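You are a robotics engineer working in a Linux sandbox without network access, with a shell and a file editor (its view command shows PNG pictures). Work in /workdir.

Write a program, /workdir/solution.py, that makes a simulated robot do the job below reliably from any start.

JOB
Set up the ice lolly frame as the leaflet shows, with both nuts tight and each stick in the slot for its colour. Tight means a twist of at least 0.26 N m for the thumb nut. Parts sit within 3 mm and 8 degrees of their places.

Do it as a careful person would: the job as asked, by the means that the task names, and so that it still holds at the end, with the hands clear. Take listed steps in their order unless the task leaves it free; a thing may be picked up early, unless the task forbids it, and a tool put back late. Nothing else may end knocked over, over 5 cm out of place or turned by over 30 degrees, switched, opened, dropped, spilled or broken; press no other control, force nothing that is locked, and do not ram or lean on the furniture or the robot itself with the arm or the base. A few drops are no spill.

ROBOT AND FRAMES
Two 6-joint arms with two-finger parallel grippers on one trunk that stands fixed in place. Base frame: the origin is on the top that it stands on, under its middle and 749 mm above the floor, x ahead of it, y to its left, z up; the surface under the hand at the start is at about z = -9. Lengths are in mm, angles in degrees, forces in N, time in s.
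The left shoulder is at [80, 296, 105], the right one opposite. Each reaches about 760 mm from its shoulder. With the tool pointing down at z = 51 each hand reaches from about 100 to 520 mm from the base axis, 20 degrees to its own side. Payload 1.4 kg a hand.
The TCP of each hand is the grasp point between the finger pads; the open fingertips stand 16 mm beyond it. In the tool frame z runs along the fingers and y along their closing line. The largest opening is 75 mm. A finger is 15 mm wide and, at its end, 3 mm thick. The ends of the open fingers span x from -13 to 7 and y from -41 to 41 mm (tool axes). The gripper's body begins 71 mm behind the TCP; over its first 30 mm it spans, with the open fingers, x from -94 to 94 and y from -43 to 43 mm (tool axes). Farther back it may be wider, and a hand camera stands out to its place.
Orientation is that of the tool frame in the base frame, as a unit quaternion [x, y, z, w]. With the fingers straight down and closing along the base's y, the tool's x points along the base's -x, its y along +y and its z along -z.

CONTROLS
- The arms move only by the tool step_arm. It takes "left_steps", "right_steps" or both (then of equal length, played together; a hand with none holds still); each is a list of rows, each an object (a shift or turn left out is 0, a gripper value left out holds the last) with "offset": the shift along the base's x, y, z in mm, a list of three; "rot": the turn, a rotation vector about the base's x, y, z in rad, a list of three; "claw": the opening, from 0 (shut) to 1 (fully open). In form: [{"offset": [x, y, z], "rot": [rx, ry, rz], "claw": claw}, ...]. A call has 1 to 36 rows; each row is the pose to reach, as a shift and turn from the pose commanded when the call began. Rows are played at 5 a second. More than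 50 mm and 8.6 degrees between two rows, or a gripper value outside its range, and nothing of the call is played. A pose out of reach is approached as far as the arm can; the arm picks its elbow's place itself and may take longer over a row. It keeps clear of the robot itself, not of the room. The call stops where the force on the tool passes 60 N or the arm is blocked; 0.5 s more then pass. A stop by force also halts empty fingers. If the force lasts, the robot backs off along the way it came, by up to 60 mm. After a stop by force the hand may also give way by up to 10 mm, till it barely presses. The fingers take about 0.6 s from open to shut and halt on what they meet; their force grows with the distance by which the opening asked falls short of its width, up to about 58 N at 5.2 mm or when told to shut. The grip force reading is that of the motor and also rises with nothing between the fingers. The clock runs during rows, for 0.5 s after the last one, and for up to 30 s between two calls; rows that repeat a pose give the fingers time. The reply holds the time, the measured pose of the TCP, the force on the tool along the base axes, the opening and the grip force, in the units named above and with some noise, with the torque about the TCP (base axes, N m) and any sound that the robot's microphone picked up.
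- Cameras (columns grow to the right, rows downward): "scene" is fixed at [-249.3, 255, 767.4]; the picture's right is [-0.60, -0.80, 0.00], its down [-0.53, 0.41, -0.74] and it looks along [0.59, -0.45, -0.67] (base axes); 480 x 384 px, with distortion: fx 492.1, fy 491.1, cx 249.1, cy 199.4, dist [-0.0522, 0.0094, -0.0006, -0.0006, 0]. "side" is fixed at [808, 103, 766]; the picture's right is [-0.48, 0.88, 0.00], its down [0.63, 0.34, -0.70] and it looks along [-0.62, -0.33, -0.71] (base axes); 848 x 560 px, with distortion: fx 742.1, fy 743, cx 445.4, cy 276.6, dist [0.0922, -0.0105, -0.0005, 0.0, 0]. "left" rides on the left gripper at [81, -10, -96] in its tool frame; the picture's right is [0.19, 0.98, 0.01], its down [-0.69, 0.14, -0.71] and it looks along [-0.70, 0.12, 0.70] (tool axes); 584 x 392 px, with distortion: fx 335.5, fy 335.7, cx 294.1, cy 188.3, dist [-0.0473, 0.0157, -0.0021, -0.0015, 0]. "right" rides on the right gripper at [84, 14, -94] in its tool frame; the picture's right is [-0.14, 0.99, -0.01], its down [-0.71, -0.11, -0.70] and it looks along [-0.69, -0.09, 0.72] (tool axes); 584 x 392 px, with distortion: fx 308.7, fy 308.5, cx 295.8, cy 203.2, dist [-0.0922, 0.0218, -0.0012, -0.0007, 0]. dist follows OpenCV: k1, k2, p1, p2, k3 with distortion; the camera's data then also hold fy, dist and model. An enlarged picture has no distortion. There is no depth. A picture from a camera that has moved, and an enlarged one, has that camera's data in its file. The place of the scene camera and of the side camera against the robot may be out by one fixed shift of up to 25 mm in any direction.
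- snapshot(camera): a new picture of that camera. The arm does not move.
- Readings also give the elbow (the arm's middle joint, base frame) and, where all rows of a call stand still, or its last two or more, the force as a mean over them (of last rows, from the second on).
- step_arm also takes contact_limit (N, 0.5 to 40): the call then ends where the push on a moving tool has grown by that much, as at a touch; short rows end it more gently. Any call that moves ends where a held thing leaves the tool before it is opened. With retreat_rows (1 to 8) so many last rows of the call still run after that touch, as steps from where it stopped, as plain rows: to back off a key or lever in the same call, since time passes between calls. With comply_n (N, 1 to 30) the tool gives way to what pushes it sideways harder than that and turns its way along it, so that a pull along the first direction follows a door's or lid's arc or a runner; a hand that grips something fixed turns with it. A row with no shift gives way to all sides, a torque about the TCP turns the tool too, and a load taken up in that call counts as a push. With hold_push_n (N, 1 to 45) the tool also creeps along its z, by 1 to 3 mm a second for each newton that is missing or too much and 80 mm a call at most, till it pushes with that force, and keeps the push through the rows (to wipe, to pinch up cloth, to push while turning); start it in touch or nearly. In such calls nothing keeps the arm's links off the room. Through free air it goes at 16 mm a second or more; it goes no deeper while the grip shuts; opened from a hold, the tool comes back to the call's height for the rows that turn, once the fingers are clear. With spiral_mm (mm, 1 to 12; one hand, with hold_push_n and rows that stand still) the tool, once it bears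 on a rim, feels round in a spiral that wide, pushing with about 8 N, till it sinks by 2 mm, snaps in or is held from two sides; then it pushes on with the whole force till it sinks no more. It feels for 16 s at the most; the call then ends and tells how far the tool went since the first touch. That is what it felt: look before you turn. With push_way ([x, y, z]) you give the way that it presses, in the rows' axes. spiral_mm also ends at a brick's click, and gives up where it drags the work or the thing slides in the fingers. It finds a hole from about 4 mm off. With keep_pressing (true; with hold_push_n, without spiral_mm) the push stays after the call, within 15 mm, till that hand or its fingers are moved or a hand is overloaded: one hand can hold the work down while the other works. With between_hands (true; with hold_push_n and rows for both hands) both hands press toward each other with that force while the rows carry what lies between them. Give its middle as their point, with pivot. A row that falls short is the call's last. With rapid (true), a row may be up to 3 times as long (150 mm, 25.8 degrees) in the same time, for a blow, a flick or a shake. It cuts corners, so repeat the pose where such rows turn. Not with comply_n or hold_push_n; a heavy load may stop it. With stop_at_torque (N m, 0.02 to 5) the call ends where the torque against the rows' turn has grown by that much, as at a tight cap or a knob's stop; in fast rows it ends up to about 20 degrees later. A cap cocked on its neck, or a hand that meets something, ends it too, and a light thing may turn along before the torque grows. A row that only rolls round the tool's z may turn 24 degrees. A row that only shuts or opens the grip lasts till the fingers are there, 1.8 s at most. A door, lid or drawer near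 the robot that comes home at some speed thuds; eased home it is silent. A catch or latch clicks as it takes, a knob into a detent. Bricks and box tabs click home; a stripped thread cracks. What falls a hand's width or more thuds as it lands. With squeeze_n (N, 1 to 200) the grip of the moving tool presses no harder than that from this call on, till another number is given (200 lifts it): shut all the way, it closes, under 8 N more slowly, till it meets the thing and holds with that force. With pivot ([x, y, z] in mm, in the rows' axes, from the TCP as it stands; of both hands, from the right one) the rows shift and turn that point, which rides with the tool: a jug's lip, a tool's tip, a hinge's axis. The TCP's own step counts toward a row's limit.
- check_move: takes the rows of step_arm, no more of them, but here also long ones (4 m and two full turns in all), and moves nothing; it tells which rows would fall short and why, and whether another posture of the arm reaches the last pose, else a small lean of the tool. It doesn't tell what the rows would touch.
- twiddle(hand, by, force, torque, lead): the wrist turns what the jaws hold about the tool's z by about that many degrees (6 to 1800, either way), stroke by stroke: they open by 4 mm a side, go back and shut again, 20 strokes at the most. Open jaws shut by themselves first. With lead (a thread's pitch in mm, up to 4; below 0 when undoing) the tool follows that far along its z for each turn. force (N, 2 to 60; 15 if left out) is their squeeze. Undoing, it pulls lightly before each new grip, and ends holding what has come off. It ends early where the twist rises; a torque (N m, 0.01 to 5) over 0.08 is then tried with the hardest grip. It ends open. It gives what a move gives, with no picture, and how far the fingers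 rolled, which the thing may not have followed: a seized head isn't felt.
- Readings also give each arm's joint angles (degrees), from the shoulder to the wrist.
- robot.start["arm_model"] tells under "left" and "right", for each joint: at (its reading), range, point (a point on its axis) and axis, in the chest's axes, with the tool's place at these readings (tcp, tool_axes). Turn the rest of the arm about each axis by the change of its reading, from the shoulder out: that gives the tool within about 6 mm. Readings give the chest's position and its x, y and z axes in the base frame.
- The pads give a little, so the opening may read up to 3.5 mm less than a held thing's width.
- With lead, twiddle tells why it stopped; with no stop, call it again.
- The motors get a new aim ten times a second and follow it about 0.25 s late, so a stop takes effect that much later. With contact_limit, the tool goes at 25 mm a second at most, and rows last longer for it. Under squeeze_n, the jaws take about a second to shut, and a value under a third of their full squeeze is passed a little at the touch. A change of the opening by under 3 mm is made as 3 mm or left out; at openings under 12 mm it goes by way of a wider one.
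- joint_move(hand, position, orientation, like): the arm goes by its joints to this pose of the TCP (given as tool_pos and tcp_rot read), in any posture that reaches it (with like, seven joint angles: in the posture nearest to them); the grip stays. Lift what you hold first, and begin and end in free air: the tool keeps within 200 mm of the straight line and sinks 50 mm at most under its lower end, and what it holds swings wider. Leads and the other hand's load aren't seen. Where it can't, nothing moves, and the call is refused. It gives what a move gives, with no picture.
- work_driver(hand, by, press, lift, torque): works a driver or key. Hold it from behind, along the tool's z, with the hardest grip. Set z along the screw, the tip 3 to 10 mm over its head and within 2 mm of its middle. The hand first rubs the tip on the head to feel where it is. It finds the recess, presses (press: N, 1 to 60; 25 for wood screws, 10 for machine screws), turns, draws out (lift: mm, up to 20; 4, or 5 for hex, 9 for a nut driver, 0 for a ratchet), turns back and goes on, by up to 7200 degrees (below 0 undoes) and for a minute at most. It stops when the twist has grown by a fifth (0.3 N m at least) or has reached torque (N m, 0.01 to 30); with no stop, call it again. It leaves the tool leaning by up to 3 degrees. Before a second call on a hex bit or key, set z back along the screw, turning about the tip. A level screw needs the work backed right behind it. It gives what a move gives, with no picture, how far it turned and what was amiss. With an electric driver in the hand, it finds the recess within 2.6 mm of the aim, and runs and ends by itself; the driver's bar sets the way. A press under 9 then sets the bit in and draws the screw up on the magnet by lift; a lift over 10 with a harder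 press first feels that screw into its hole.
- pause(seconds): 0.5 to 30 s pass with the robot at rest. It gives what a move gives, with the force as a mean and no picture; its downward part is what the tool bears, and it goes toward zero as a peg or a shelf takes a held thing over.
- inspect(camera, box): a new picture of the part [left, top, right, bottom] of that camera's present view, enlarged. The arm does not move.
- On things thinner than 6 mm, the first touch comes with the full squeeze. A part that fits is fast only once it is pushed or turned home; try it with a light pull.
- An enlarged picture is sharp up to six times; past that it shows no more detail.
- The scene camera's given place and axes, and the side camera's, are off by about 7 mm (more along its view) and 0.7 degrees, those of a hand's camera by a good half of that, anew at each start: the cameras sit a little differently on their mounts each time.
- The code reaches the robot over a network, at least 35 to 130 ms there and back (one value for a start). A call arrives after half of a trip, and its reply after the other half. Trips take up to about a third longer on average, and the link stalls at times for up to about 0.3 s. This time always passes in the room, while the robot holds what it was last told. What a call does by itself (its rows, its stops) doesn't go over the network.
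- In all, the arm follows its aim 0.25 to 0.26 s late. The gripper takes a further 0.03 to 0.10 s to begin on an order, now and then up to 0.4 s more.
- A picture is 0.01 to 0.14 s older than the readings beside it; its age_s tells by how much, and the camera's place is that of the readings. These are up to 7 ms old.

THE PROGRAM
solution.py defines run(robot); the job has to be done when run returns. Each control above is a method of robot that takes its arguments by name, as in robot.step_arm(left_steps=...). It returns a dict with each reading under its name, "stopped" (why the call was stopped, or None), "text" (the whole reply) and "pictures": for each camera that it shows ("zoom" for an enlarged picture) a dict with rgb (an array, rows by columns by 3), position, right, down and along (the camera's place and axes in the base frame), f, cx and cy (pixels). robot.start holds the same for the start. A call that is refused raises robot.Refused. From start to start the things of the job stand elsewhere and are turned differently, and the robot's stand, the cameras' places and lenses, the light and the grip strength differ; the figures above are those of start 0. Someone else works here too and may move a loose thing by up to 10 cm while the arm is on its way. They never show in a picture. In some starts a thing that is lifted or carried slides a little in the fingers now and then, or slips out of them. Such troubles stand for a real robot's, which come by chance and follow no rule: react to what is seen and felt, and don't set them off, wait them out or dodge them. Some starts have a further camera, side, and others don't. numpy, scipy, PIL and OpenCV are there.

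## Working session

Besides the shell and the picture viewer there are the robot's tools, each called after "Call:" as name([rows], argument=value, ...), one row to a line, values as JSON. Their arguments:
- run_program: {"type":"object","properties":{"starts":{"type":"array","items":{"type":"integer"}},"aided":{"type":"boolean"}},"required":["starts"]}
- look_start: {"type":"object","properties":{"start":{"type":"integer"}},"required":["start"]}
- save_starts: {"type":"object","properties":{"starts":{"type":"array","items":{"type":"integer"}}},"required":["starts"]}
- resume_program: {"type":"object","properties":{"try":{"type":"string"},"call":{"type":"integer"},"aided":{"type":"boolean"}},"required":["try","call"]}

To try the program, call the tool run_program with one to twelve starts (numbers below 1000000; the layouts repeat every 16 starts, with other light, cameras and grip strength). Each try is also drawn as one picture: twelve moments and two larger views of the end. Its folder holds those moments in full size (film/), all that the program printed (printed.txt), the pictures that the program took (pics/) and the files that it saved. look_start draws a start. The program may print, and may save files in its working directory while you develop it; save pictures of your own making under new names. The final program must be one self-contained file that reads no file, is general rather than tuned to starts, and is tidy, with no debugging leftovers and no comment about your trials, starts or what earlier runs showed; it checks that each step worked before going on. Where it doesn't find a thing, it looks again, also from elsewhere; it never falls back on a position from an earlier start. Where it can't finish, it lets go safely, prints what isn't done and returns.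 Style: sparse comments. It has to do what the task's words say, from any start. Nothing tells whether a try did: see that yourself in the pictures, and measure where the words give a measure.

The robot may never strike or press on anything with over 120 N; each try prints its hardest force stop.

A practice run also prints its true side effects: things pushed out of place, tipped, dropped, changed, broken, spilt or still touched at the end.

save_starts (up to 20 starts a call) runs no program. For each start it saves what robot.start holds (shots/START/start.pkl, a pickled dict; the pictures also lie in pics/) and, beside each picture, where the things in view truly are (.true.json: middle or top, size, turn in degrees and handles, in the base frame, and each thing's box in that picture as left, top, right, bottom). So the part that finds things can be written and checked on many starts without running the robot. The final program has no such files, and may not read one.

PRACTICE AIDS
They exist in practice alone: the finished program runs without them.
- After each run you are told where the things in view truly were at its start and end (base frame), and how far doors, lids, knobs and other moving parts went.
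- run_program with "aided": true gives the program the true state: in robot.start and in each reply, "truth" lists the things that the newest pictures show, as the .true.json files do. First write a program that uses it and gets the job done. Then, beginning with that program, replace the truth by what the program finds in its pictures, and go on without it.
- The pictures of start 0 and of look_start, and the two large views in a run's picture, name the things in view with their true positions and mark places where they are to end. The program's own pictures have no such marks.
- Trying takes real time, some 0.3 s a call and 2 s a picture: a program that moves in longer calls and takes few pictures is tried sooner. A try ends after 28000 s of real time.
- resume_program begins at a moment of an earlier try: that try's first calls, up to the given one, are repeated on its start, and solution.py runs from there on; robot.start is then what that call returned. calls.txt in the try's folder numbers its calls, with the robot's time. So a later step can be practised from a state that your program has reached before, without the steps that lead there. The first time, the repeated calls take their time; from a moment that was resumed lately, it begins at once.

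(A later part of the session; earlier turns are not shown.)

Call:
run_program(starts=[200,201,202,203,204,205,206,207,208,209], aided=false)

```text
start 200: the program ran to its end; ended at 1221 s after 834 calls; force stops 0; side effects: none; picture: runs/044_start200/film.png
truly, at the start (base frame, mm): mould stand middle [318.0, -206.0, 49.0], turned -89.0 degrees; mould rack middle [205.0, -213.0, -4.0], turned -82.0 degrees; slotted cover middle [438.0, -159.0, -4.0], turned -85.0 degrees; lolly mould middle [202.0, -14.0, 30.0], turned -92.0 degrees; red stick middle [282.0, -431.0, 48.0], turned -81.0 degrees; lolly mould middle [103.0, -10.0, 30.0], turned -84.0 degrees; green stick middle [350.0, -420.0, 48.0], turned -81.0 degrees; lolly mould middle [272.0, 4.0, 30.0], turned -83.0 degrees; yellow stick middle [419.0, -410.0, 48.0], turned -81.0 degrees; lolly mould middle [206.0, 63.0, 30.0], turned -94.0 degrees; yellow stick middle [453.0, -405.0, 48.0], turned -81.0 degrees; lolly mould middle [348.0, -6.0, 30.0], turned -87.0 degrees; green stick middle [385.0, -415.0, 48.0], turned -81.0 degrees; lolly mould middle [291.0, 84.0, 30.0], turned -72.0 degrees; red stick middle [316.0, -426.0, 48.0], turned -81.0 degrees; thumb nut middle [244.0, -513.0, -1.0], turned -95.0 degrees
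truly, at the end (base frame, mm): mould stand middle [318.0, -206.0, 49.0], turned -89.0 degrees; mould rack middle [317.0, -206.0, 61.0], turned -89.0 degrees; slotted cover middle [317.0, -205.0, 89.0], turned -89.0 degrees; lolly mould middle [318.0, -313.0, 44.0], turned -95.0 degrees; red stick middle [316.0, -99.0, 82.0], turned -88.0 degrees; lolly mould middle [318.0, -271.0, 44.0], turned -75.0 degrees; green stick middle [315.0, -141.0, 82.0], turned -89.0 degrees; lolly mould middle [316.0, -185.0, 44.0], turned -79.0 degrees; yellow stick middle [318.0, -226.0, 82.0], turned -89.0 degrees; lolly mould middle [316.0, -227.0, 44.0], turned -93.0 degrees; yellow stick middle [317.0, -184.0, 82.0], turned -90.0 degrees; lolly mould middle [315.0, -142.0, 44.0], turned -93.0 degrees; green stick middle [318.0, -269.0, 82.0], turned -90.0 degrees; lolly mould middle [315.0, -99.0, 44.0], turned -71.0 degrees; red stick middle [318.0, -312.0, 82.0], turned -89.0 degrees; thumb nut middle [315.0, -60.0, 102.0], turned 27.0 degrees
The frame is set up.

start 201: the program ran to its end; ended at 1250 s after 804 calls; force stops 0; side effects: none; picture: runs/044_start201/film.png
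truly, at the start (base frame, mm): mould stand middle [335.0, -181.0, 48.0], turned -81.0 degrees; mould rack middle [244.0, -174.0, -2.0], turned -79.0 degrees; slotted cover middle [420.0, -159.0, -2.0], turned -82.0 degrees; lolly mould middle [204.0, 14.0, 30.0], turned -87.0 degrees; red stick middle [240.0, -389.0, 47.0], turned -90.0 degrees; lolly mould middle [111.0, -45.0, 30.0], turned -94.0 degrees; green stick middle [305.0, -389.0, 47.0], turned -90.0 degrees; lolly mould middle [292.0, 19.0, 30.0], turned -73.0 degrees; yellow stick middle [369.0, -390.0, 47.0], turned -90.0 degrees; lolly mould middle [246.0, 113.0, 30.0], turned -73.0 degrees; yellow stick middle [402.0, -390.0, 47.0], turned -90.0 degrees; lolly mould middle [414.0, 51.0, 30.0], turned -110.0 degrees; green stick middle [337.0, -389.0, 47.0], turned -90.0 degrees; lolly mould middle [311.0, 110.0, 30.0], turned -77.0 degrees; red stick middle [272.0, -389.0, 47.0], turned -90.0 degrees; thumb nut middle [160.0, -398.0, 1.0], turned -51.0 degrees
truly, at the end (base frame, mm): mould stand middle [334.0, -181.0, 48.0], turned -81.0 degrees; mould rack middle [334.0, -182.0, 59.0], turned -81.0 degrees; slotted cover middle [334.0, -182.0, 85.0], turned -81.0 degrees; lolly mould middle [343.0, -241.0, 44.0], turned -85.0 degrees; red stick middle [318.0, -82.0, 78.0], turned -81.0 degrees; lolly mould middle [348.0, -280.0, 44.0], turned -95.0 degrees; green stick middle [324.0, -122.0, 78.0], turned -81.0 degrees; lolly mould middle [336.0, -202.0, 44.0], turned -84.0 degrees; yellow stick middle [336.0, -201.0, 78.0], turned -82.0 degrees; lolly mould middle [330.0, -163.0, 44.0], turned -70.0 degrees; yellow stick middle [330.0, -161.0, 78.0], turned -82.0 degrees; lolly mould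 middle [318.0, -84.0, 44.0], turned -109.0 degrees; green stick middle [342.0, -241.0, 78.0], turned -82.0 degrees; lolly mould middle [324.0, -123.0, 44.0], turned -77.0 degrees; red stick middle [348.0, -280.0, 78.0], turned -81.0 degrees; thumb nut middle [314.0, -47.0, 97.0], turned -76.0 degrees
The frame is set up.

start 202: the program ran to its end; ended at 245 s after 122 calls; force stops 0; side effects: none; picture: runs/044_start202/film.png
truly, at the start (base frame, mm): mould stand middle [331.0, -194.0, 57.0], turned -87.0 degrees; mould rack middle [229.0, -206.0, 3.0], turned -81.0 degrees; slotted cover middle [428.0, -185.0, 3.0], turned -85.0 degrees; lolly mould middle [217.0, 3.0, 37.0], turned -85.0 degrees; green stick middle [308.0, -417.0, 56.0], turned -89.0 degrees; lolly mould middle [130.0, 39.0, 37.0], turned -87.0 degrees; yellow stick middle [378.0, -416.0, 56.0], turned -89.0 degrees; lolly mould middle [285.0, 22.0, 37.0], turned -83.0 degrees; red stick middle [237.0, -419.0, 56.0], turned -89.0 degrees; lolly mould middle [401.0, 129.0, 37.0], turned -105.0 degrees; red stick middle [272.0, -418.0, 56.0], turned -89.0 degrees; lolly mould middle [412.0, 25.0, 37.0], turned -90.0 degrees; yellow stick middle [413.0, -415.0, 56.0], turned -89.0 degrees; lolly mould middle [246.0, 121.0, 37.0], turned -83.0 degrees; green stick middle [343.0, -416.0, 56.0], turned -89.0 degrees; thumb nut middle [239.0, -509.0, 6.0], turned -82.0 degrees
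truly, at the end (base frame, mm): mould stand middle [331.0, -194.0, 57.0], turned -87.0 degrees; mould rack middle [229.0, -206.0, 3.0], turned -81.0 degrees; slotted cover middle [428.0, -185.0, 3.0], turned -85.0 degrees; lolly mould middle [217.0, 3.0, 37.0], turned -85.0 degrees; green stick middle [308.0, -417.0, 56.0], turned -89.0 degrees; lolly mould middle [130.0, 39.0, 37.0], turned -87.0 degrees; yellow stick middle [378.0, -416.0, 56.0], turned -89.0 degrees; lolly mould middle [285.0, 22.0, 37.0], turned -83.0 degrees; red stick middle [237.0, -419.0, 56.0], turned -89.0 degrees; lolly mould middle [401.0, 129.0, 37.0], turned -105.0 degrees; red stick middle [272.0, -418.0, 56.0], turned -89.0 degrees; lolly mould middle [412.0, 25.0, 37.0], turned -90.0 degrees; yellow stick middle [413.0, -415.0, 56.0], turned -89.0 degrees; lolly mould middle [246.0, 121.0, 37.0], turned -83.0 degrees; green stick middle [343.0, -416.0, 56.0], turned -89.0 degrees; thumb nut middle [239.0, -509.0, 6.0], turned -82.0 degrees
Stopped: the leaflet was not found. Not done: rack (1), mould (6), cover (1), nut (2), tightening of the nuts (1), stick (6).

start 203: the program ran to its end; ended at 1249 s after 776 calls; force stops 0; side effects: none; picture: runs/044_start203/film.png
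truly, at the start (base frame, mm): mould stand middle [318.0, -223.0, 48.0], turned -99.0 degrees; mould rack middle [182.0, -240.0, -4.0], turned -95.0 degrees; slotted cover middle [418.0, -227.0, -4.0], turned -91.0 degrees; lolly mould middle [118.0, -57.0, 29.0], turned -72.0 degrees; red stick middle [251.0, -437.0, 47.0], turned -97.0 degrees; lolly mould middle [215.0, 65.0, 29.0], turned -108.0 degrees; green stick middle [318.0, -446.0, 47.0], turned -97.0 degrees; lolly mould middle [211.0, -41.0, 29.0], turned -103.0 degrees; yellow stick middle [386.0, -455.0, 47.0], turned -97.0 degrees; lolly mould middle [298.0, 85.0, 29.0], turned -91.0 degrees; yellow stick middle [420.0, -459.0, 47.0], turned -97.0 degrees; lolly mould middle [358.0, -15.0, 29.0], turned -88.0 degrees; green stick middle [352.0, -450.0, 47.0], turned -97.0 degrees; lolly mould middle [283.0, -5.0, 29.0], turned -77.0 degrees; red stick middle [285.0, -441.0, 47.0], turned -97.0 degrees; thumb nut middle [141.0, -514.0, -1.0], turned -127.0 degrees
truly, at the end (base frame, mm): mould stand middle [318.0, -223.0, 48.0], turned -99.0 degrees; mould rack middle [317.0, -223.0, 59.0], turned -99.0 degrees; slotted cover middle [317.0, -223.0, 86.0], turned -99.0 degrees; lolly mould middle [300.0, -327.0, 43.0], turned -73.0 degrees; red stick middle [334.0, -120.0, 79.0], turned -99.0 degrees; lolly mould middle [320.0, -202.0, 43.0], turned -107.0 degrees; green stick middle [326.0, -161.0, 79.0], turned -99.0 degrees; lolly mould middle [307.0, -285.0, 43.0], turned -108.0 degrees; yellow stick middle [313.0, -244.0, 79.0], turned -99.0 degrees; lolly mould middle [334.0, -119.0, 43.0], turned -95.0 degrees; yellow stick middle [320.0, -203.0, 79.0], turned -100.0 degrees; lolly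 mould middle [326.0, -161.0, 43.0], turned -91.0 degrees; green stick middle [307.0, -285.0, 79.0], turned -99.0 degrees; lolly mould middle [313.0, -244.0, 43.0], turned -82.0 degrees; red stick middle [300.0, -326.0, 79.0], turned -99.0 degrees; thumb nut middle [340.0, -81.0, 99.0], turned -130.0 degrees
The frame is set up.

start 204: the program ran to its end; ended at 1309 s after 881 calls; force stops 0; side effects: none; picture: runs/044_start204/film.png
truly, at the start (base frame, mm): mould stand middle [289.0, -250.0, 60.0], turned -98.0 degrees; mould rack middle [204.0, -243.0, 4.0], turned -96.0 degrees; slotted cover middle [393.0, -261.0, 4.0], turned -96.0 degrees; lolly mould middle [156.0, -73.0, 40.0], turned -83.0 degrees; red stick middle [108.0, -449.0, 59.0], turned -98.0 degrees; lolly mould middle [126.0, 31.0, 40.0], turned -94.0 degrees; green stick middle [181.0, -460.0, 59.0], turned -98.0 degrees; lolly mould middle [258.0, -36.0, 40.0], turned -101.0 degrees; yellow stick middle [253.0, -470.0, 59.0], turned -98.0 degrees; lolly mould middle [192.0, 18.0, 40.0], turned -131.0 degrees; yellow stick middle [290.0, -476.0, 59.0], turned -98.0 degrees; lolly mould middle [329.0, -39.0, 40.0], turned -102.0 degrees; green stick middle [217.0, -465.0, 59.0], turned -98.0 degrees; lolly mould middle [325.0, 76.0, 40.0], turned -124.0 degrees; red stick middle [145.0, -455.0, 59.0], turned -98.0 degrees; thumb nut middle [132.0, -547.0, 7.0], turned -127.0 degrees
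truly, at the end (base frame, mm): mould stand middle [289.0, -249.0, 60.0], turned -98.0 degrees; mould rack middle [288.0, -250.0, 73.0], turned -98.0 degrees; slotted cover middle [288.0, -249.0, 102.0], turned -98.0 degrees; lolly mould middle [272.0, -361.0, 55.0], turned -103.0 degrees; red stick middle [272.0, -360.0, 94.0], turned -98.0 degrees; lolly mould middle [285.0, -273.0, 55.0], turned -111.0 degrees; green stick middle [297.0, -181.0, 94.0], turned -98.0 degrees; lolly mould middle [291.0, -228.0, 55.0], turned -104.0 degrees; yellow stick middle [286.0, -271.0, 94.0], turned -98.0 degrees; lolly mould middle [278.0, -316.0, 55.0], turned -122.0 degrees; yellow stick middle [292.0, -226.0, 94.0], turned -98.0 degrees; lolly mould middle [297.0, -183.0, 55.0], turned -106.0 degrees; green stick middle [278.0, -315.0, 94.0], turned -97.0 degrees; lolly mould middle [303.0, -138.0, 55.0], turned -122.0 degrees; red stick middle [304.0, -136.0, 94.0], turned -98.0 degrees; thumb nut middle [310.0, -97.0, 116.0], turned -172.0 degrees
The frame is set up.

start 205: the program ran to its end; ended at 1290 s after 822 calls; force stops 0; side effects: none; picture: runs/044_start205/film.png
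truly, at the start (base frame, mm): mould stand middle [290.0, -187.0, 54.0], turned -91.0 degrees; mould rack middle [195.0, -186.0, -1.0], turned -91.0 degrees; slotted cover middle [391.0, -186.0, -1.0], turned -92.0 degrees; lolly mould middle [68.0, -90.0, 34.0], turned -63.0 degrees; red stick middle [172.0, -398.0, 52.0], turned -95.0 degrees; lolly mould middle [110.0, -20.0, 34.0], turned -93.0 degrees; yellow stick middle [315.0, -410.0, 52.0], turned -95.0 degrees; lolly mould middle [388.0, 22.0, 34.0], turned -86.0 degrees; green stick middle [243.0, -404.0, 52.0], turned -95.0 degrees; lolly mould middle [231.0, 134.0, 34.0], turned -111.0 degrees; green stick middle [279.0, -407.0, 52.0], turned -95.0 degrees; lolly mould middle [297.0, 27.0, 34.0], turned -80.0 degrees; yellow stick middle [351.0, -414.0, 52.0], turned -95.0 degrees; lolly mould middle [215.0, 57.0, 34.0], turned -126.0 degrees; red stick middle [207.0, -401.0, 52.0], turned -95.0 degrees; thumb nut middle [148.0, -474.0, 2.0], turned -115.0 degrees
truly, at the end (base frame, mm): mould stand middle [291.0, -187.0, 54.0], turned -91.0 degrees; mould rack middle [291.0, -188.0, 66.0], turned -91.0 degrees; slotted cover middle [290.0, -187.0, 95.0], turned -91.0 degrees; lolly mould middle [289.0, -300.0, 49.0], turned -60.0 degrees; red stick middle [288.0, -299.0, 87.0], turned -91.0 degrees; lolly mould middle [293.0, -78.0, 49.0], turned -135.0 degrees; yellow stick middle [289.0, -253.0, 87.0], turned -91.0 degrees; lolly mould middle [291.0, -167.0, 49.0], turned -94.0 degrees; green stick middle [290.0, -164.0, 87.0], turned -90.0 degrees; lolly mould middle [291.0, -122.0, 49.0], turned -112.0 degrees; green stick middle [290.0, -209.0, 87.0], turned -91.0 degrees; lolly mould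 middle [290.0, -211.0, 49.0], turned -91.0 degrees; yellow stick middle [291.0, -120.0, 87.0], turned -91.0 degrees; lolly mould middle [289.0, -256.0, 49.0], turned -130.0 degrees; red stick middle [292.0, -77.0, 87.0], turned -90.0 degrees; thumb nut middle [293.0, -36.0, 108.0], turned -101.0 degrees
The frame is set up.

start 206: the program ran to its end; ended at 1250 s after 788 calls; force stops 0; side effects: none; picture: runs/044_start206/film.png
truly, at the start (base frame, mm): mould stand middle [315.0, -221.0, 55.0], turned -91.0 degrees; mould rack middle [221.0, -234.0, 1.0], turned -92.0 degrees; slotted cover middle [413.0, -195.0, 1.0], turned -89.0 degrees; lolly mould middle [81.0, -84.0, 36.0], turned -110.0 degrees; green stick middle [286.0, -443.0, 54.0], turned -91.0 degrees; lolly mould middle [163.0, -17.0, 36.0], turned -86.0 degrees; yellow stick middle [354.0, -444.0, 54.0], turned -91.0 degrees; lolly mould middle [225.0, -29.0, 36.0], turned -76.0 degrees; red stick middle [216.0, -442.0, 54.0], turned -91.0 degrees; lolly mould middle [279.0, 60.0, 36.0], turned -93.0 degrees; red stick middle [249.0, -442.0, 54.0], turned -91.0 degrees; lolly mould middle [287.0, -1.0, 36.0], turned -89.0 degrees; yellow stick middle [391.0, -445.0, 54.0], turned -91.0 degrees; lolly mould middle [389.0, 43.0, 36.0], turned -80.0 degrees; green stick middle [321.0, -444.0, 54.0], turned -91.0 degrees; thumb nut middle [121.0, -438.0, 4.0], turned -92.0 degrees
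truly, at the end (base frame, mm): mould stand middle [315.0, -221.0, 55.0], turned -91.0 degrees; mould rack middle [314.0, -222.0, 67.0], turned -91.0 degrees; slotted cover middle [314.0, -222.0, 95.0], turned -91.0 degrees; lolly mould middle [313.0, -330.0, 50.0], turned -118.0 degrees; green stick middle [315.0, -114.0, 87.0], turned -91.0 degrees; lolly mould middle [313.0, -287.0, 50.0], turned -78.0 degrees; yellow stick middle [313.0, -286.0, 88.0], turned -91.0 degrees; lolly mould middle [314.0, -244.0, 50.0], turned -70.0 degrees; red stick middle [314.0, -243.0, 88.0], turned -91.0 degrees; lolly mould middle [315.0, -158.0, 50.0], turned -93.0 degrees; red stick middle [314.0, -200.0, 88.0], turned -91.0 degrees; lolly mould middle [315.0, -201.0, 50.0], turned -103.0 degrees; yellow stick middle [315.0, -158.0, 87.0], turned -90.0 degrees; lolly mould middle [316.0, -115.0, 50.0], turned -67.0 degrees; green stick middle [312.0, -329.0, 88.0], turned -91.0 degrees; thumb nut middle [317.0, -74.0, 108.0], turned 140.0 degrees
The frame is set up.

start 207: the program ran to its end; ended at 1598 s after 1073 calls; force stops 0; side effects: none; picture: runs/044_start207/film.png
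truly, at the start (base frame, mm): mould stand middle [321.0, 146.0, 54.0], turned -97.0 degrees; mould rack middle [201.0, 157.0, -2.0], turned -99.0 degrees; slotted cover middle [425.0, 136.0, -2.0], turned -97.0 degrees; lolly mould middle [230.0, 366.0, 34.0], turned -80.0 degrees; green stick middle [269.0, -65.0, 52.0], turned -96.0 degrees; lolly mould middle [189.0, 463.0, 34.0], turned -101.0 degrees; yellow stick middle [342.0, -73.0, 52.0], turned -96.0 degrees; lolly mould middle [291.0, 357.0, 34.0], turned -95.0 degrees; red stick middle [197.0, -57.0, 52.0], turned -96.0 degrees; lolly mould middle [322.0, 458.0, 34.0], turned -92.0 degrees; red stick middle [233.0, -61.0, 52.0], turned -96.0 degrees; lolly mould middle [430.0, 346.0, 34.0], turned -110.0 degrees; yellow stick middle [378.0, -77.0, 52.0], turned -96.0 degrees; lolly mould middle [367.0, 384.0, 34.0], turned -97.0 degrees; green stick middle [306.0, -69.0, 52.0], turned -96.0 degrees; thumb nut middle [148.0, -116.0, 1.0], turned -101.0 degrees
truly, at the end (base frame, mm): mould stand middle [322.0, 147.0, 54.0], turned -97.0 degrees; mould rack middle [321.0, 146.0, 66.0], turned -97.0 degrees; slotted cover middle [321.0, 147.0, 95.0], turned -97.0 degrees; lolly mould middle [307.0, 35.0, 49.0], turned -103.0 degrees; green stick middle [336.0, 259.0, 88.0], turned -97.0 degrees; lolly mould middle [329.0, 213.0, 49.0], turned -112.0 degrees; yellow stick middle [330.0, 215.0, 88.0], turned -97.0 degrees; lolly mould middle [312.0, 79.0, 49.0], turned -114.0 degrees; red stick middle [324.0, 169.0, 88.0], turned -98.0 degrees; lolly mould middle [336.0, 256.0, 49.0], turned 143.0 degrees; red stick middle [318.0, 125.0, 88.0], turned -98.0 degrees; lolly mould middle [323.0, 169.0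, 49.0], turned -137.0 degrees; yellow stick middle [313.0, 80.0, 88.0], turned -97.0 degrees; lolly mould middle [318.0, 124.0, 49.0], turned -106.0 degrees; green stick middle [307.0, 35.0, 88.0], turned -98.0 degrees; thumb nut middle [303.0, -5.0, 109.0], turned -75.0 degrees
The frame is set up.

start 208: the program ran to its end; ended at 1229 s after 802 calls; force stops 0; side effects: none; picture: runs/044_start208/film.png
truly, at the start (base frame, mm): mould stand middle [349.0, -218.0, 46.0], turned -89.0 degrees; mould rack middle [203.0, -227.0, -4.0], turned -84.0 degrees; slotted cover middle [434.0, -215.0, -4.0], turned -90.0 degrees; lolly mould middle [214.0, -19.0, 28.0], turned -81.0 degrees; green stick middle [303.0, -448.0, 45.0], turned -87.0 degrees; lolly mould middle [349.0, 108.0, 28.0], turned -114.0 degrees; yellow stick middle [368.0, -445.0, 45.0], turned -87.0 degrees; lolly mould middle [285.0, -28.0, 28.0], turned -116.0 degrees; red stick middle [237.0, -452.0, 45.0], turned -87.0 degrees; lolly mould middle [205.0, 52.0, 28.0], turned -73.0 degrees; red stick middle [270.0, -450.0, 45.0], turned -87.0 degrees; lolly mould middle [444.0, -14.0, 28.0], turned -90.0 degrees; yellow stick middle [401.0, -443.0, 45.0], turned -87.0 degrees; lolly mould middle [394.0, 45.0, 28.0], turned -108.0 degrees; green stick middle [335.0, -446.0, 45.0], turned -87.0 degrees; thumb nut middle [378.0, -523.0, -1.0], turned -75.0 degrees
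truly, at the end (base frame, mm): mould stand middle [348.0, -218.0, 46.0], turned -89.0 degrees; mould rack middle [347.0, -218.0, 58.0], turned -89.0 degrees; slotted cover middle [347.0, -218.0, 84.0], turned -89.0 degrees; lolly mould middle [348.0, -321.0, 42.0], turned -77.0 degrees; green stick middle [346.0, -116.0, 77.0], turned -89.0 degrees; lolly mould middle [346.0, -118.0, 42.0], turned -106.0 degrees; yellow stick middle [348.0, -279.0, 77.0], turned -89.0 degrees; lolly mould middle [348.0, -280.0, 42.0], turned -109.0 degrees; red stick middle [347.0, -238.0, 77.0], turned -90.0 degrees; lolly mould middle [347.0, -240.0, 42.0], turned -79.0 degrees; red stick middle [347.0, -197.0, 77.0], turned -89.0 degrees; lolly mould middle [347.0, -158.0, 42.0], turned -95.0 degrees; yellow stick middle [346.0, -157.0, 77.0], turned -89.0 degrees; lolly mould middle [347.0, -199.0, 42.0], turned -107.0 degrees; green stick middle [348.0, -319.0, 77.0], turned -89.0 degrees; thumb nut middle [350.0, -356.0, 97.0], turned -55.0 degrees
The frame is set up.

start 209: the program ran to its end; ended at 1284 s after 859 calls; force stops 0; side effects: none; picture: runs/044_start209/film.png
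truly, at the start (base frame, mm): mould stand middle [336.0, -172.0, 51.0], turned -87.0 degrees; mould rack middle [199.0, -177.0, 0.0], turned -99.0 degrees; slotted cover middle [438.0, -169.0, 0.0], turned -88.0 degrees; lolly mould middle [181.0, 10.0, 33.0], turned -83.0 degrees; red stick middle [253.0, -411.0, 50.0], turned -85.0 degrees; lolly mould middle [100.0, 53.0, 33.0], turned -74.0 degrees; green stick middle [319.0, -406.0, 50.0], turned -85.0 degrees; lolly mould middle [264.0, 21.0, 33.0], turned -97.0 degrees; yellow stick middle [384.0, -400.0, 50.0], turned -85.0 degrees; lolly mould middle [180.0, 79.0, 33.0], turned -94.0 degrees; yellow stick middle [417.0, -398.0, 50.0], turned -85.0 degrees; lolly mould middle [341.0, 31.0, 33.0], turned -77.0 degrees; green stick middle [351.0, -403.0, 50.0], turned -85.0 degrees; lolly mould middle [423.0, 36.0, 33.0], turned -58.0 degrees; red stick middle [286.0, -409.0, 50.0], turned -85.0 degrees; thumb nut middle [108.0, -467.0, 3.0], turned -92.0 degrees
truly, at the end (base frame, mm): mould stand middle [336.0, -172.0, 51.0], turned -87.0 degrees; mould rack middle [336.0, -173.0, 62.0], turned -87.0 degrees; slotted cover middle [335.0, -173.0, 88.0], turned -87.0 degrees; lolly mould middle [340.0, -275.0, 46.0], turned -91.0 degrees; red stick middle [330.0, -71.0, 81.0], turned -87.0 degrees; lolly mould middle [335.0, -153.0, 46.0], turned -83.0 degrees; green stick middle [332.0, -112.0, 81.0], turned -87.0 degrees; lolly mould middle [337.0, -234.0, 46.0], turned -91.0 degrees; yellow stick middle [336.0, -194.0, 81.0], turned -87.0 degrees; lolly mould middle [336.0, -194.0, 46.0], turned -89.0 degrees; yellow stick middle [334.0, -153.0, 81.0], turned -87.0 degrees; lolly mould middle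 [333.0, -113.0, 46.0], turned -80.0 degrees; green stick middle [338.0, -233.0, 81.0], turned -87.0 degrees; lolly mould middle [331.0, -72.0, 46.0], turned -56.0 degrees; red stick middle [340.0, -274.0, 81.0], turned -87.0 degrees; thumb nut middle [330.0, -34.0, 101.0], turned 112.0 degrees
The frame is set up.
```

View /workdir/runs/044_start202/film.png

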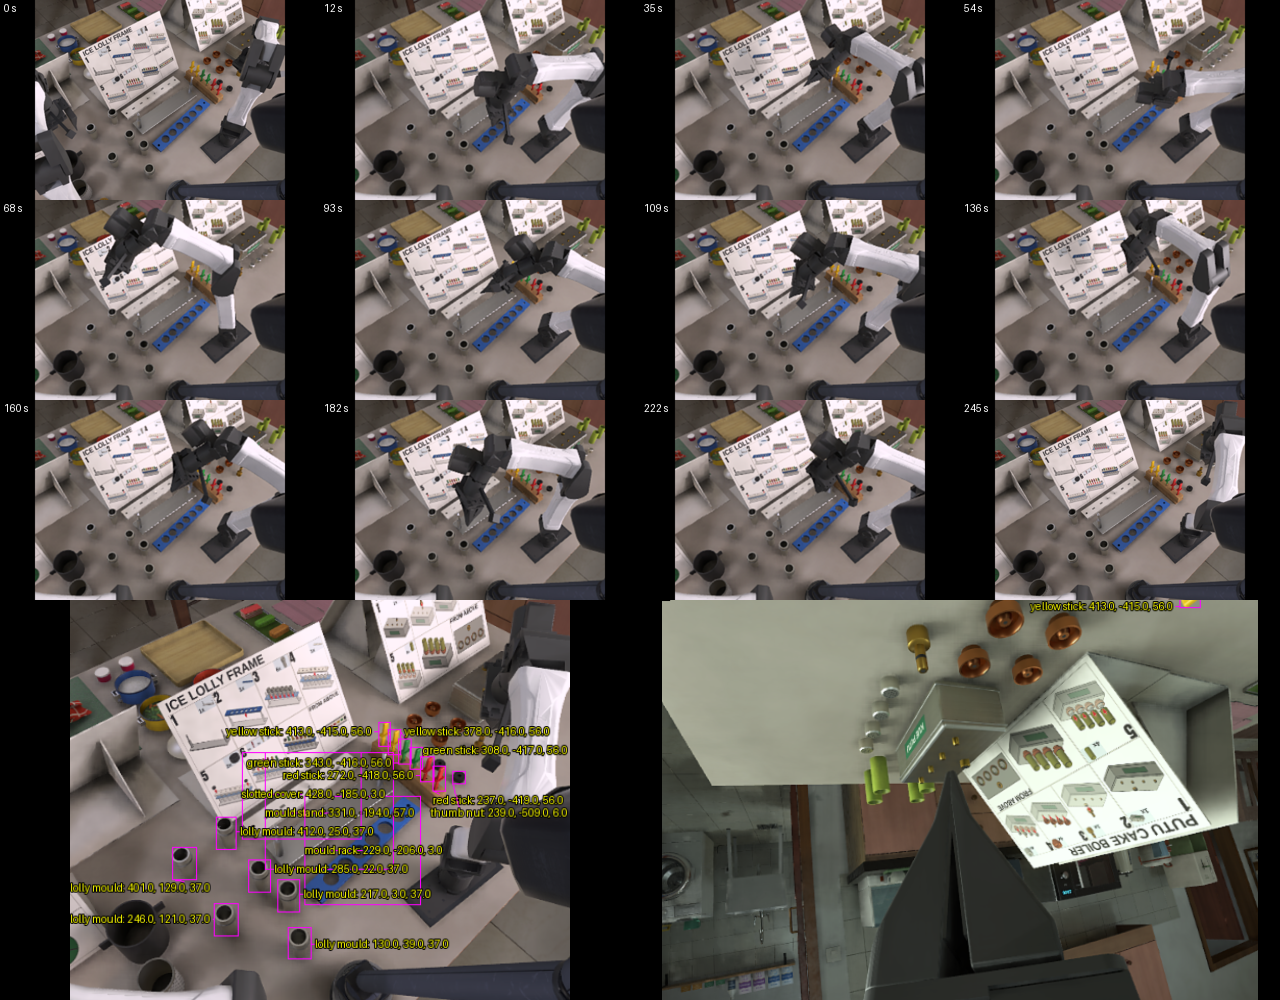

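```bash
cd /workdir && cp solution.py /tmp/final_v1.py && rm -rf /tmp/src_bak4 && cp -r src /tmp/src_bak4 && cat src/e_survey.py; ls runs/044_start202 runs/044_start202/pics | head -120
```

```text
# ---------------------------------------------------------------- finding the parts

KIT = [("mould", None, 6), ("nut", None, 2)] + [("stick", colour, 2) for colour in COLOURS]


def on_table(shift, yaw, height=0.01):
    return (*np.broadcast_to(shift, 2), height, 0.01, 0.01, yaw)


def table_grid(centre, radius, step):
    steps = np.arange(-radius, radius + 1, step)
    return np.stack(np.meshgrid(centre[0] + steps, centre[1] + steps, 0), -1)[:, :, 0]


class Survey:
    def __init__(self, world, mover):
        self.world, self.mover = world, mover

    def forget(self):
        self.world.things, self.world.scale = [], 1.0
        for arm in self.mover.arms:
            arm.errors, arm.calibrated = 0 * SPREAD, False

    def blue_bar(self, view):
        """Pose and length of the longest blue bar on the table."""
        mask = np.uint8((view.paint["blue"] > 0.5) & view.clear)
        bars = [(0, None)]
        for contour in cv2.findContours(mask, cv2.RETR_EXTERNAL, cv2.CHAIN_APPROX_NONE)[0]:
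            (x, y), (a, b), angle = cv2.minAreaRect(np.float32(view.on_level(contour[:, 0], 8)[:, :2]))
            if 35 < min(a, b) < 85 and 110 < max(a, b) < 430 and norm(view.pose[:2, 3] - (x, y)) < 420 and len(contour) > 150:
                bars.append((max(a, b), frame((x, y, 0), (0, 0, (angle + 90 * (a < b)) % 180 - 180))))
        return max(bars, key=lambda bar: bar[0])

    def find_rack(self):
        """Scans the table for the rack and starts the calibration of the arm that saw it."""
        for spot in [(x, y) for x in (220, 350) for y in (-190, 190, -20, 20, -430, 430)]:
            arm = min(self.mover.arms, key=lambda a: norm(a.points[0, :2] - spot))
            self.mover.make_way(arm)
            points = table_grid(spot, 160, 40).reshape(-1, 3) * (0.5, 1, 1) + (spot[0] / 2, 0, 0)
            for _ in range(3):
                view = self.mover.vantage(arm, points, novelty=0.1)
                length, pose = self.blue_bar(view)
                note("blue bar", length)  #D
                if pose is None:
                    break
                points = carry(pose, oblong(0, 0, 210, 45, step=30)[:, :3])
                ends = view.project(carry(pose, [(end * (length / 2 + 10), 0, 8) for end in (-1, 1)]))[0]
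                shown = view.inside(ends) & view.at(view.clear, ends)
                if length > 200 and shown.any():
                    self.world.things = [Thing("rack", pose @ frame((shown @ (-1, 1) * (length / 2 - 156), 0, 0)))]
                    calibration = Calibration(self.world, arm, anchored=False)
                    if calibration.add(view) and calibration.add(self.mover.vantage(arm, points)):
                        return calibration
                    self.forget()
        raise Trouble("the rack was not found")

    def study(self, calibration, points, count, novelty=0.5):
        for _ in range(2 * count + 5):
            if calibration.add(self.mover.vantage(calibration.arm, points, novelty=novelty)):
                count -= 1
            else:
                points = points + 0.3 * (self.world.things[0].pose[:3, 3] - points.mean(0))
            if count == 0:
                return
        raise Trouble(f"the {calibration.arm.side} arm could not be calibrated")

    def find_large(self, calibration, kind, guess):
        world = self.world
        for spread in (30, 30, 60, 60, 100, 100):
            thing = Thing(kind, guess)
            views = sorted(calibration.views, key=lambda view: -len(world.outline(view, thing)))[:5]
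            world.fit(views[:3], thing, on_table(spread, 4 + spread / 10))
            world.things.append(thing)
            for least in (0.52, 0.54 if kind == "stand" else 0.7):
                quality = world.fit_around(views, thing, on_table((8, 4), 1.5))
                note("large", kind, quality, untwist(thing.pose))  #D
                if quality < least:
                    break
                calibration.polish()
            else:
                return thing
            world.things.remove(thing)
            calibration.polish()
            self.study(calibration, carry(guess, oblong(0, 20, 150 + spread, 30 + spread, step=30)[:, :3]), 1)
        raise Trouble(f"the {kind} was not found")

    def find_round(self, views, kind, grid, least):
        """Upright moulds or nuts that are not known yet, best first."""
        world, found = self.world, []
        for spot in world.spots(views, kind, None, grid)[:24]:
            taken = [t for t in world.things + [t for _, t in found] if t.kind in ("mould", "nut")]
            if all(norm(t.pose[:2, 3] - spot[:2]) > 22 for t in taken):
                thing = Thing(kind, frame(spot))
                quality = world.fit(world.best_views(views, thing, 3), thing, on_table(3, 0.01))
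                note("round", kind, quality, thing.pose[:2, 3]) if quality > 0.45 else 0  #D
                if quality > least:
                    found.append((quality, thing))
        return [thing for _, thing in sorted(found, key=lambda pair: -pair[0])]

    def find_sticks(self, views, grid):
        """The six sticks in a row, with their holder."""
        world = self.world
        spots = [(colour, spot) for colour in COLOURS for spot in world.spots(views, "stick", colour, grid)[:6]]
        evenly = 34 * world.scale * (np.arange(6) - 2.5)
        for (_, a), (_, b) in combinations(spots, 2):
            colours, places = zip(*(min(spots, key=lambda s: norm(s[1] - place)) for place in np.linspace(a, b, 6)))
            holder = Thing("holder", frame(np.mean(places, 0), (0, 0, heading(evenly @ places))))
            poses = holder.pose @ frame([(x, 0, 6 * world.scale) for x in evenly], (0, 0, 90))
            if abs(poses[:, :3, 3] - places).max() > 13 or sorted(colours) != sorted(COLOURS * 2):
                continue
            sticks, qualities = [Thing("stick", pose, colour) for pose, colour in zip(poses, colours)], []
            world.things += [holder, *sticks]
            for stick in sticks:
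                qualities.append(world.fit(world.best_views(views, stick, 4), stick, (2.5, 2.5, 0.01, 1, 1, 4)))
                note("stick", stick, qualities[-1], untwist(stick.pose))  #D
            if np.mean(qualities) > GLIMPSED:
                feet = np.array([stick.pose[:3, 3] * (1, 1, 0) for stick in sticks])
                holder.pose = frame(feet.mean(0), (0, 0, heading(evenly @ feet)))
                return
            del world.things[-7:]

    def find_small(self, calibration):
        world, stand = self.world, self.world.all("stand")[0]
        grid = table_grid(stand.pose[:3, 3] - (70, 0, 0), 480, 4)
        cells = grid[::10, ::10].reshape(-1, 3)
        along, across, _ = carry(inv(stand.pose), cells).T
        weights = (np.exp(-((abs(along) - 270) / 130) ** 2) + 0.03) * (across < 160) * (cells[:, 0] > 0)
        cells, weights = cells[weights > 0] + (0, 0, 30), weights[weights > 0]
        for look in range(20):
            view = self.mover.vantage(calibration.arm, cells, weights, novelty=0.25)
            calibration.add(view)
            pixels, depth = view.project(cells)
            weights = weights * np.where(view.inside(pixels, 15) & view.at(view.clear, pixels) & (depth < 520), 0.4, 1)
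            if look < 5 or look % 2 == 0:
                continue
            if not world.all("stick"):
                self.find_sticks(calibration.views, grid)
            for kind, _, count in KIT[:2]:
                if missing := count - len(world.all(kind)):
                    world.things += self.find_round(calibration.views, kind, grid, 0.6 - look / 200)[:missing]
            calibration.polish()
            if len(world.all("mould") + world.all("nut") + world.all("stick")) == 14:
                return
        raise Trouble("not all moulds, nuts and sticks were found")

    def explore(self):
        world = self.world
        calibration = self.find_rack()
        rack = world.things[0]
        self.study(calibration, carry(rack.pose, oblong(0, 0, 190, 45, step=30)[:, :3]), 2, 0.25)
        self.study(calibration, carry(rack.pose, table_grid((0, 100), 150, 30).reshape(-1, 3)), 3)
        leaflet = self.find_large(calibration, "leaflet", rack.pose @ frame((0, 265, 0)))
        stand = self.find_large(calibration, "stand", leaflet.pose @ frame((0, -150, 0)))
        self.find_large(calibration, "cover", leaflet.pose @ frame((0, -55, 0)))
        self.study(calibration, world.corners(stand)[::4], 4, 0.8)
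        calibration.arm.calibrated = True
        self.find_small(calibration)
        return calibration.arm

    def calibrate(self, arm):
        """Calibrates the second arm against the things whose places are known."""
        calibration = Calibration(self.world, arm, anchored=True)
        points = np.vstack([self.world.corners(thing)[::8] for thing in calibration.landmarks() if thing.kind != "leaflet"])
        self.study(calibration, self.world.corners(self.world.all("stand")[0])[::4], 3, 0.2)
        self.study(calibration, points, 8, 1.2)
        calibration.polish()
        arm.calibrated = True

    def close_views(self, arm, thing, margin):
        corners, views = self.world.corners(thing), []
        for _ in range(2):
            self.mover.vantage(arm, corners[::3], novelty=0.5)
            views.append(arm.look(np.vstack([corners - margin, corners + margin])))
        return views

    def measure_stand(self, arm):
        stand, views = self.world.all("stand")[0], []
        self.world.level(stand)
        before = stand.pose  #D
        for x in (-POST_X, POST_X) * 2:
            end = carry(self.world.placing(stand), list(product((0.6 * x, 1.1 * x), (-34, 34), (0, 60, POST_TOP))))
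            self.mover.vantage(arm, end)
            views.append(arm.look(end))
        quality = self.world.fit(views, stand, on_table(3, 1.5))
        note("   measured", quality, untwist(inv(before) @ stand.pose), stand.sd)  #D
        if quality < GLIMPSED:
            self.find_again(arm, stand)

    def perches(self):
        """Places above the table where a fallen part may come to lie."""
        stand, holder = self.world.all("stand")[0], self.world.all("holder")[0]
        kinds = {thing.kind for thing in self.world.things if thing.base is stand}
        tops = [COVER_TOP] if "cover" in kinds else [z for kind, z in (("rack", RACK_Z + 10), ("mould", COVER_Z)) if kind in kinds]
        return np.vstack([carry(self.world.placing(stand), [(x, 0, z) for x in range(-120, 121, 60) for z in (8, *tops)]),
                          carry(self.world.placing(holder), [(x, 0, 36) for x in (-90, -30, 30, 90)])])

    def find_again(self, arm, thing):
        """Looks for a part that was moved or dropped: nearby and as it stood, then farther and lying any way."""
        world, last, views = self.world, thing.pose, []
        centre, rests = world.middle(thing), world.rests(thing.kind)
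        anyhow = np.vstack([spin(np.array(turns)) @ rest for rest, (_, turns) in zip(rests, RESTS[thing.kind])])
        as_before = spin(heading(last[:3, 0]))[None] @ rests[0]
        for radius, attitudes, least in ((120, as_before, 0.75), (120, anyhow, 0.7), (240, anyhow, SEEN), (420, anyhow, SEEN)):
            thing.pose = up(-1000)
            places = np.vstack([table_grid(centre, radius, 60).reshape(-1, 3), self.perches()])
            near = (norm(places[:, :2] - centre[:2], axis=1) < radius + 20) & (places[:, 2] >= 0)
            places, weights = places[near & self.in_the_open(places + (-30, 0, 5))], 1.0
            guesses = [t.source for t in world.all(thing.kind)]
            for _ in range(2 + radius // 125):
                view = self.mover.vantage(arm, places, weights)
                pixels, depth = view.project(places)
                seen = view.inside(pixels, -20) & (depth < 600)
                views, weights = views + [view], weights * np.where(seen & view.at(view.clear, pixels), 0.3, 1)
                likenesses = world.scan(view, thing, places[seen | (len(attitudes) == 1)], attitudes)
                guesses += [likeness.pose for likeness in likenesses if self.is_new(likeness)][:5]
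            found = []
            for thing.pose in guesses:
                quality = world.fit(views[-4:], thing, (4, 4, 3, 2, 2, 4), frame(world.middle(thing)))
                if quality * world.tint(views[-4:], thing) > 0.45 and self.is_new(thing):
                    found.append((quality, thing.pose))
            note("again", thing, radius, len(guesses), [round(float(f[0]), 2) for f in found])  #D
            for _, thing.pose in sorted(found, key=first, reverse=True)[:1 + (len(attitudes) > 1)]:
                close = self.close_views(arm, thing, 10) + views[-2:] * (thing.kind in PLATES)
                quality = world.fit_around(close, thing, (3, 3, 3, 4, 4, 4))
                if thing.kind in SMALL:
                    quality = world.confirm(close, thing)
                note("   close", quality, untwist(thing.pose))  #D
                truth(thing)  #D
                if quality > least - 0.08 * (thing.kind == "stand") and self.is_new(thing):
                    if world.level(thing):
                        world.fit(close, thing, on_table(2, 1), frame(world.middle(thing)))
                    return
        thing.pose = last
        raise Hopeless(f"the {thing} was not found again")

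    def is_seated(self, views, thing, seat, within=3):
        """Tells whether the views show a part in its seat; if so, it counts as part of the stand."""
        stand, swivels = self.world.all("stand")[0], thing.kind == "stick"
        thing.rest_on(None)
        thing.pose = place = stand.pose @ seat
        middle = self.world.middle(thing)
        quality = self.world.fit(views, thing, (1.2, 1.2, 1, 0.7, 0.7, 0.3 + 4 * swivels), frame(middle))
        miss = untwist(frame(-middle) @ thing.pose @ inv(place) @ frame(middle))
        note("   seated", quality, miss)  #D
        truth(thing)  #D
        thing.pose = place @ spin(miss[5] * swivels)
        if seated := quality > SEEN and abs(miss[:3]).max() < within and norm(miss[3:5]) < 8:
            thing.rest_on(stand)
        return seated

    def find_in_seat(self, arm, thing, seat):
        """Tells whether a part is in its seat, by two views that are each set right by how they show the stand."""
        stand, last = self.world.all("stand")[0], thing.pose
        thing.rest_on(None)
        thing.pose = stand.pose @ seat
        views, known = self.close_views(arm, thing, 25), stand.pose
        for view in views:
            if self.world.fit([view], stand, on_table(2, 0.01, 2)) > SEEN:
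                view.pose = known @ inv(stand.pose) @ view.pose
            stand.pose = known
        if not (seated := self.is_seated(views, thing, seat, 4.5)):
            thing.pose = last
        return seated

    def in_the_open(self, points):
        return ~self.world.hidden(np.array([0, points[:, 1].mean(), 400]), points, self.world.all("leaflet"), 0)

    def is_new(self, thing):
        """Tells whether a find lies in the open and is not a part that is known already."""
        middle = self.world.middle(thing)
        others = [self.world.middle(t) for t in self.world.all(thing.kind) if t is not thing]
        return self.in_the_open(middle[None])[0] and all(norm(other - middle) > 14 for other in others)

    def read_leaflet(self, arm):
        """The sticks' colours from left to right, out of the leaflet's view from above."""
        plan = self.world.all("leaflet")[0].pose @ PLAN_VIEW
        around = carry(plan, oblong(0, 0, 55, 25, step=20)[:, :3])
        patches = carry(plan, [[(x + dx, dy, 0) for dx in (-3, -1, 1, 3) for dy in (-2, -1, 0, 1, 2)] for x in PLAN_SCALE * PLACES])
        for _ in range(5):
            self.mover.vantage(arm, around)
            view = arm.look(around)
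            votes = np.array([view.at(view.paint[colour], view.project(patches)[0]).mean(1) for colour in COLOURS])
            order = [COLOURS[i] for i in votes.argmax(0)]
            note("leaflet", order, votes.max(0))  #D
            if sorted(order) == sorted(COLOURS * 2) and (votes.max(0) > np.maximum(0.15, 0.75 * votes.sum(0))).all():
                return order
        raise Trouble("the leaflet could not be read")
runs/044_start202:
calls.txt
film
film.png
pics
printed.txt
solution.py

runs/044_start202/pics:
000_left.json
000_left.png
000_right.json
000_right.png
000_scene.json
000_scene.png
000_side.json
000_side.png
001_left.json
001_left.png
002_right.json
002_right.png
004_zoom.json
004_zoom.png
006_zoom.json
006_zoom.png
010_zoom.json
010_zoom.png
013_zoom.json
013_zoom.png
016_zoom.json
016_zoom.png
019_zoom.json
019_zoom.png
021_zoom.json
021_zoom.png
024_zoom.json
024_zoom.png
026_zoom.json
026_zoom.png
029_zoom.json
029_zoom.png
031_zoom.json
031_zoom.png
034_zoom.json
034_zoom.png
037_zoom.json
037_zoom.png
039_zoom.json
039_zoom.png
042_zoom.json
042_zoom.png
044_zoom.json
044_zoom.png
047_zoom.json
047_zoom.png
049_zoom.json
049_zoom.png
052_zoom.json
052_zoom.png
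054_zoom.json
054_zoom.png
057_zoom.json
057_zoom.png
059_zoom.json
059_zoom.png
062_zoom.json
062_zoom.png
064_zoom.json
064_zoom.png
067_zoom.json
067_zoom.png
069_zoom.json
069_zoom.png
072_zoom.json
072_zoom.png
074_zoom.json
074_zoom.png
077_zoom.json
077_zoom.png
079_zoom.json
079_zoom.png
082_zoom.json
082_zoom.png
084_zoom.json
084_zoom.png
086_zoom.json
086_zoom.png
089_zoom.json
089_zoom.png
091_zoom.json
091_zoom.png
093_zoom.json
093_zoom.png
096_zoom.json
096_zoom.png
098_zoom.json
098_zoom.png
100_zoom.json
100_zoom.png
103_zoom.json
103_zoom.png
105_zoom.json
105_zoom.png
107_zoom.json
107_zoom.png
110_zoom.json
110_zoom.png
112_zoom.json
112_zoom.png
114_zoom.json
114_zoom.png
117_zoom.json
117_zoom.png
119_zoom.json
119_zoom.png
121_zoom.json
121_zoom.png
123_zoom.json
123_zoom.png
126_zoom.json
```

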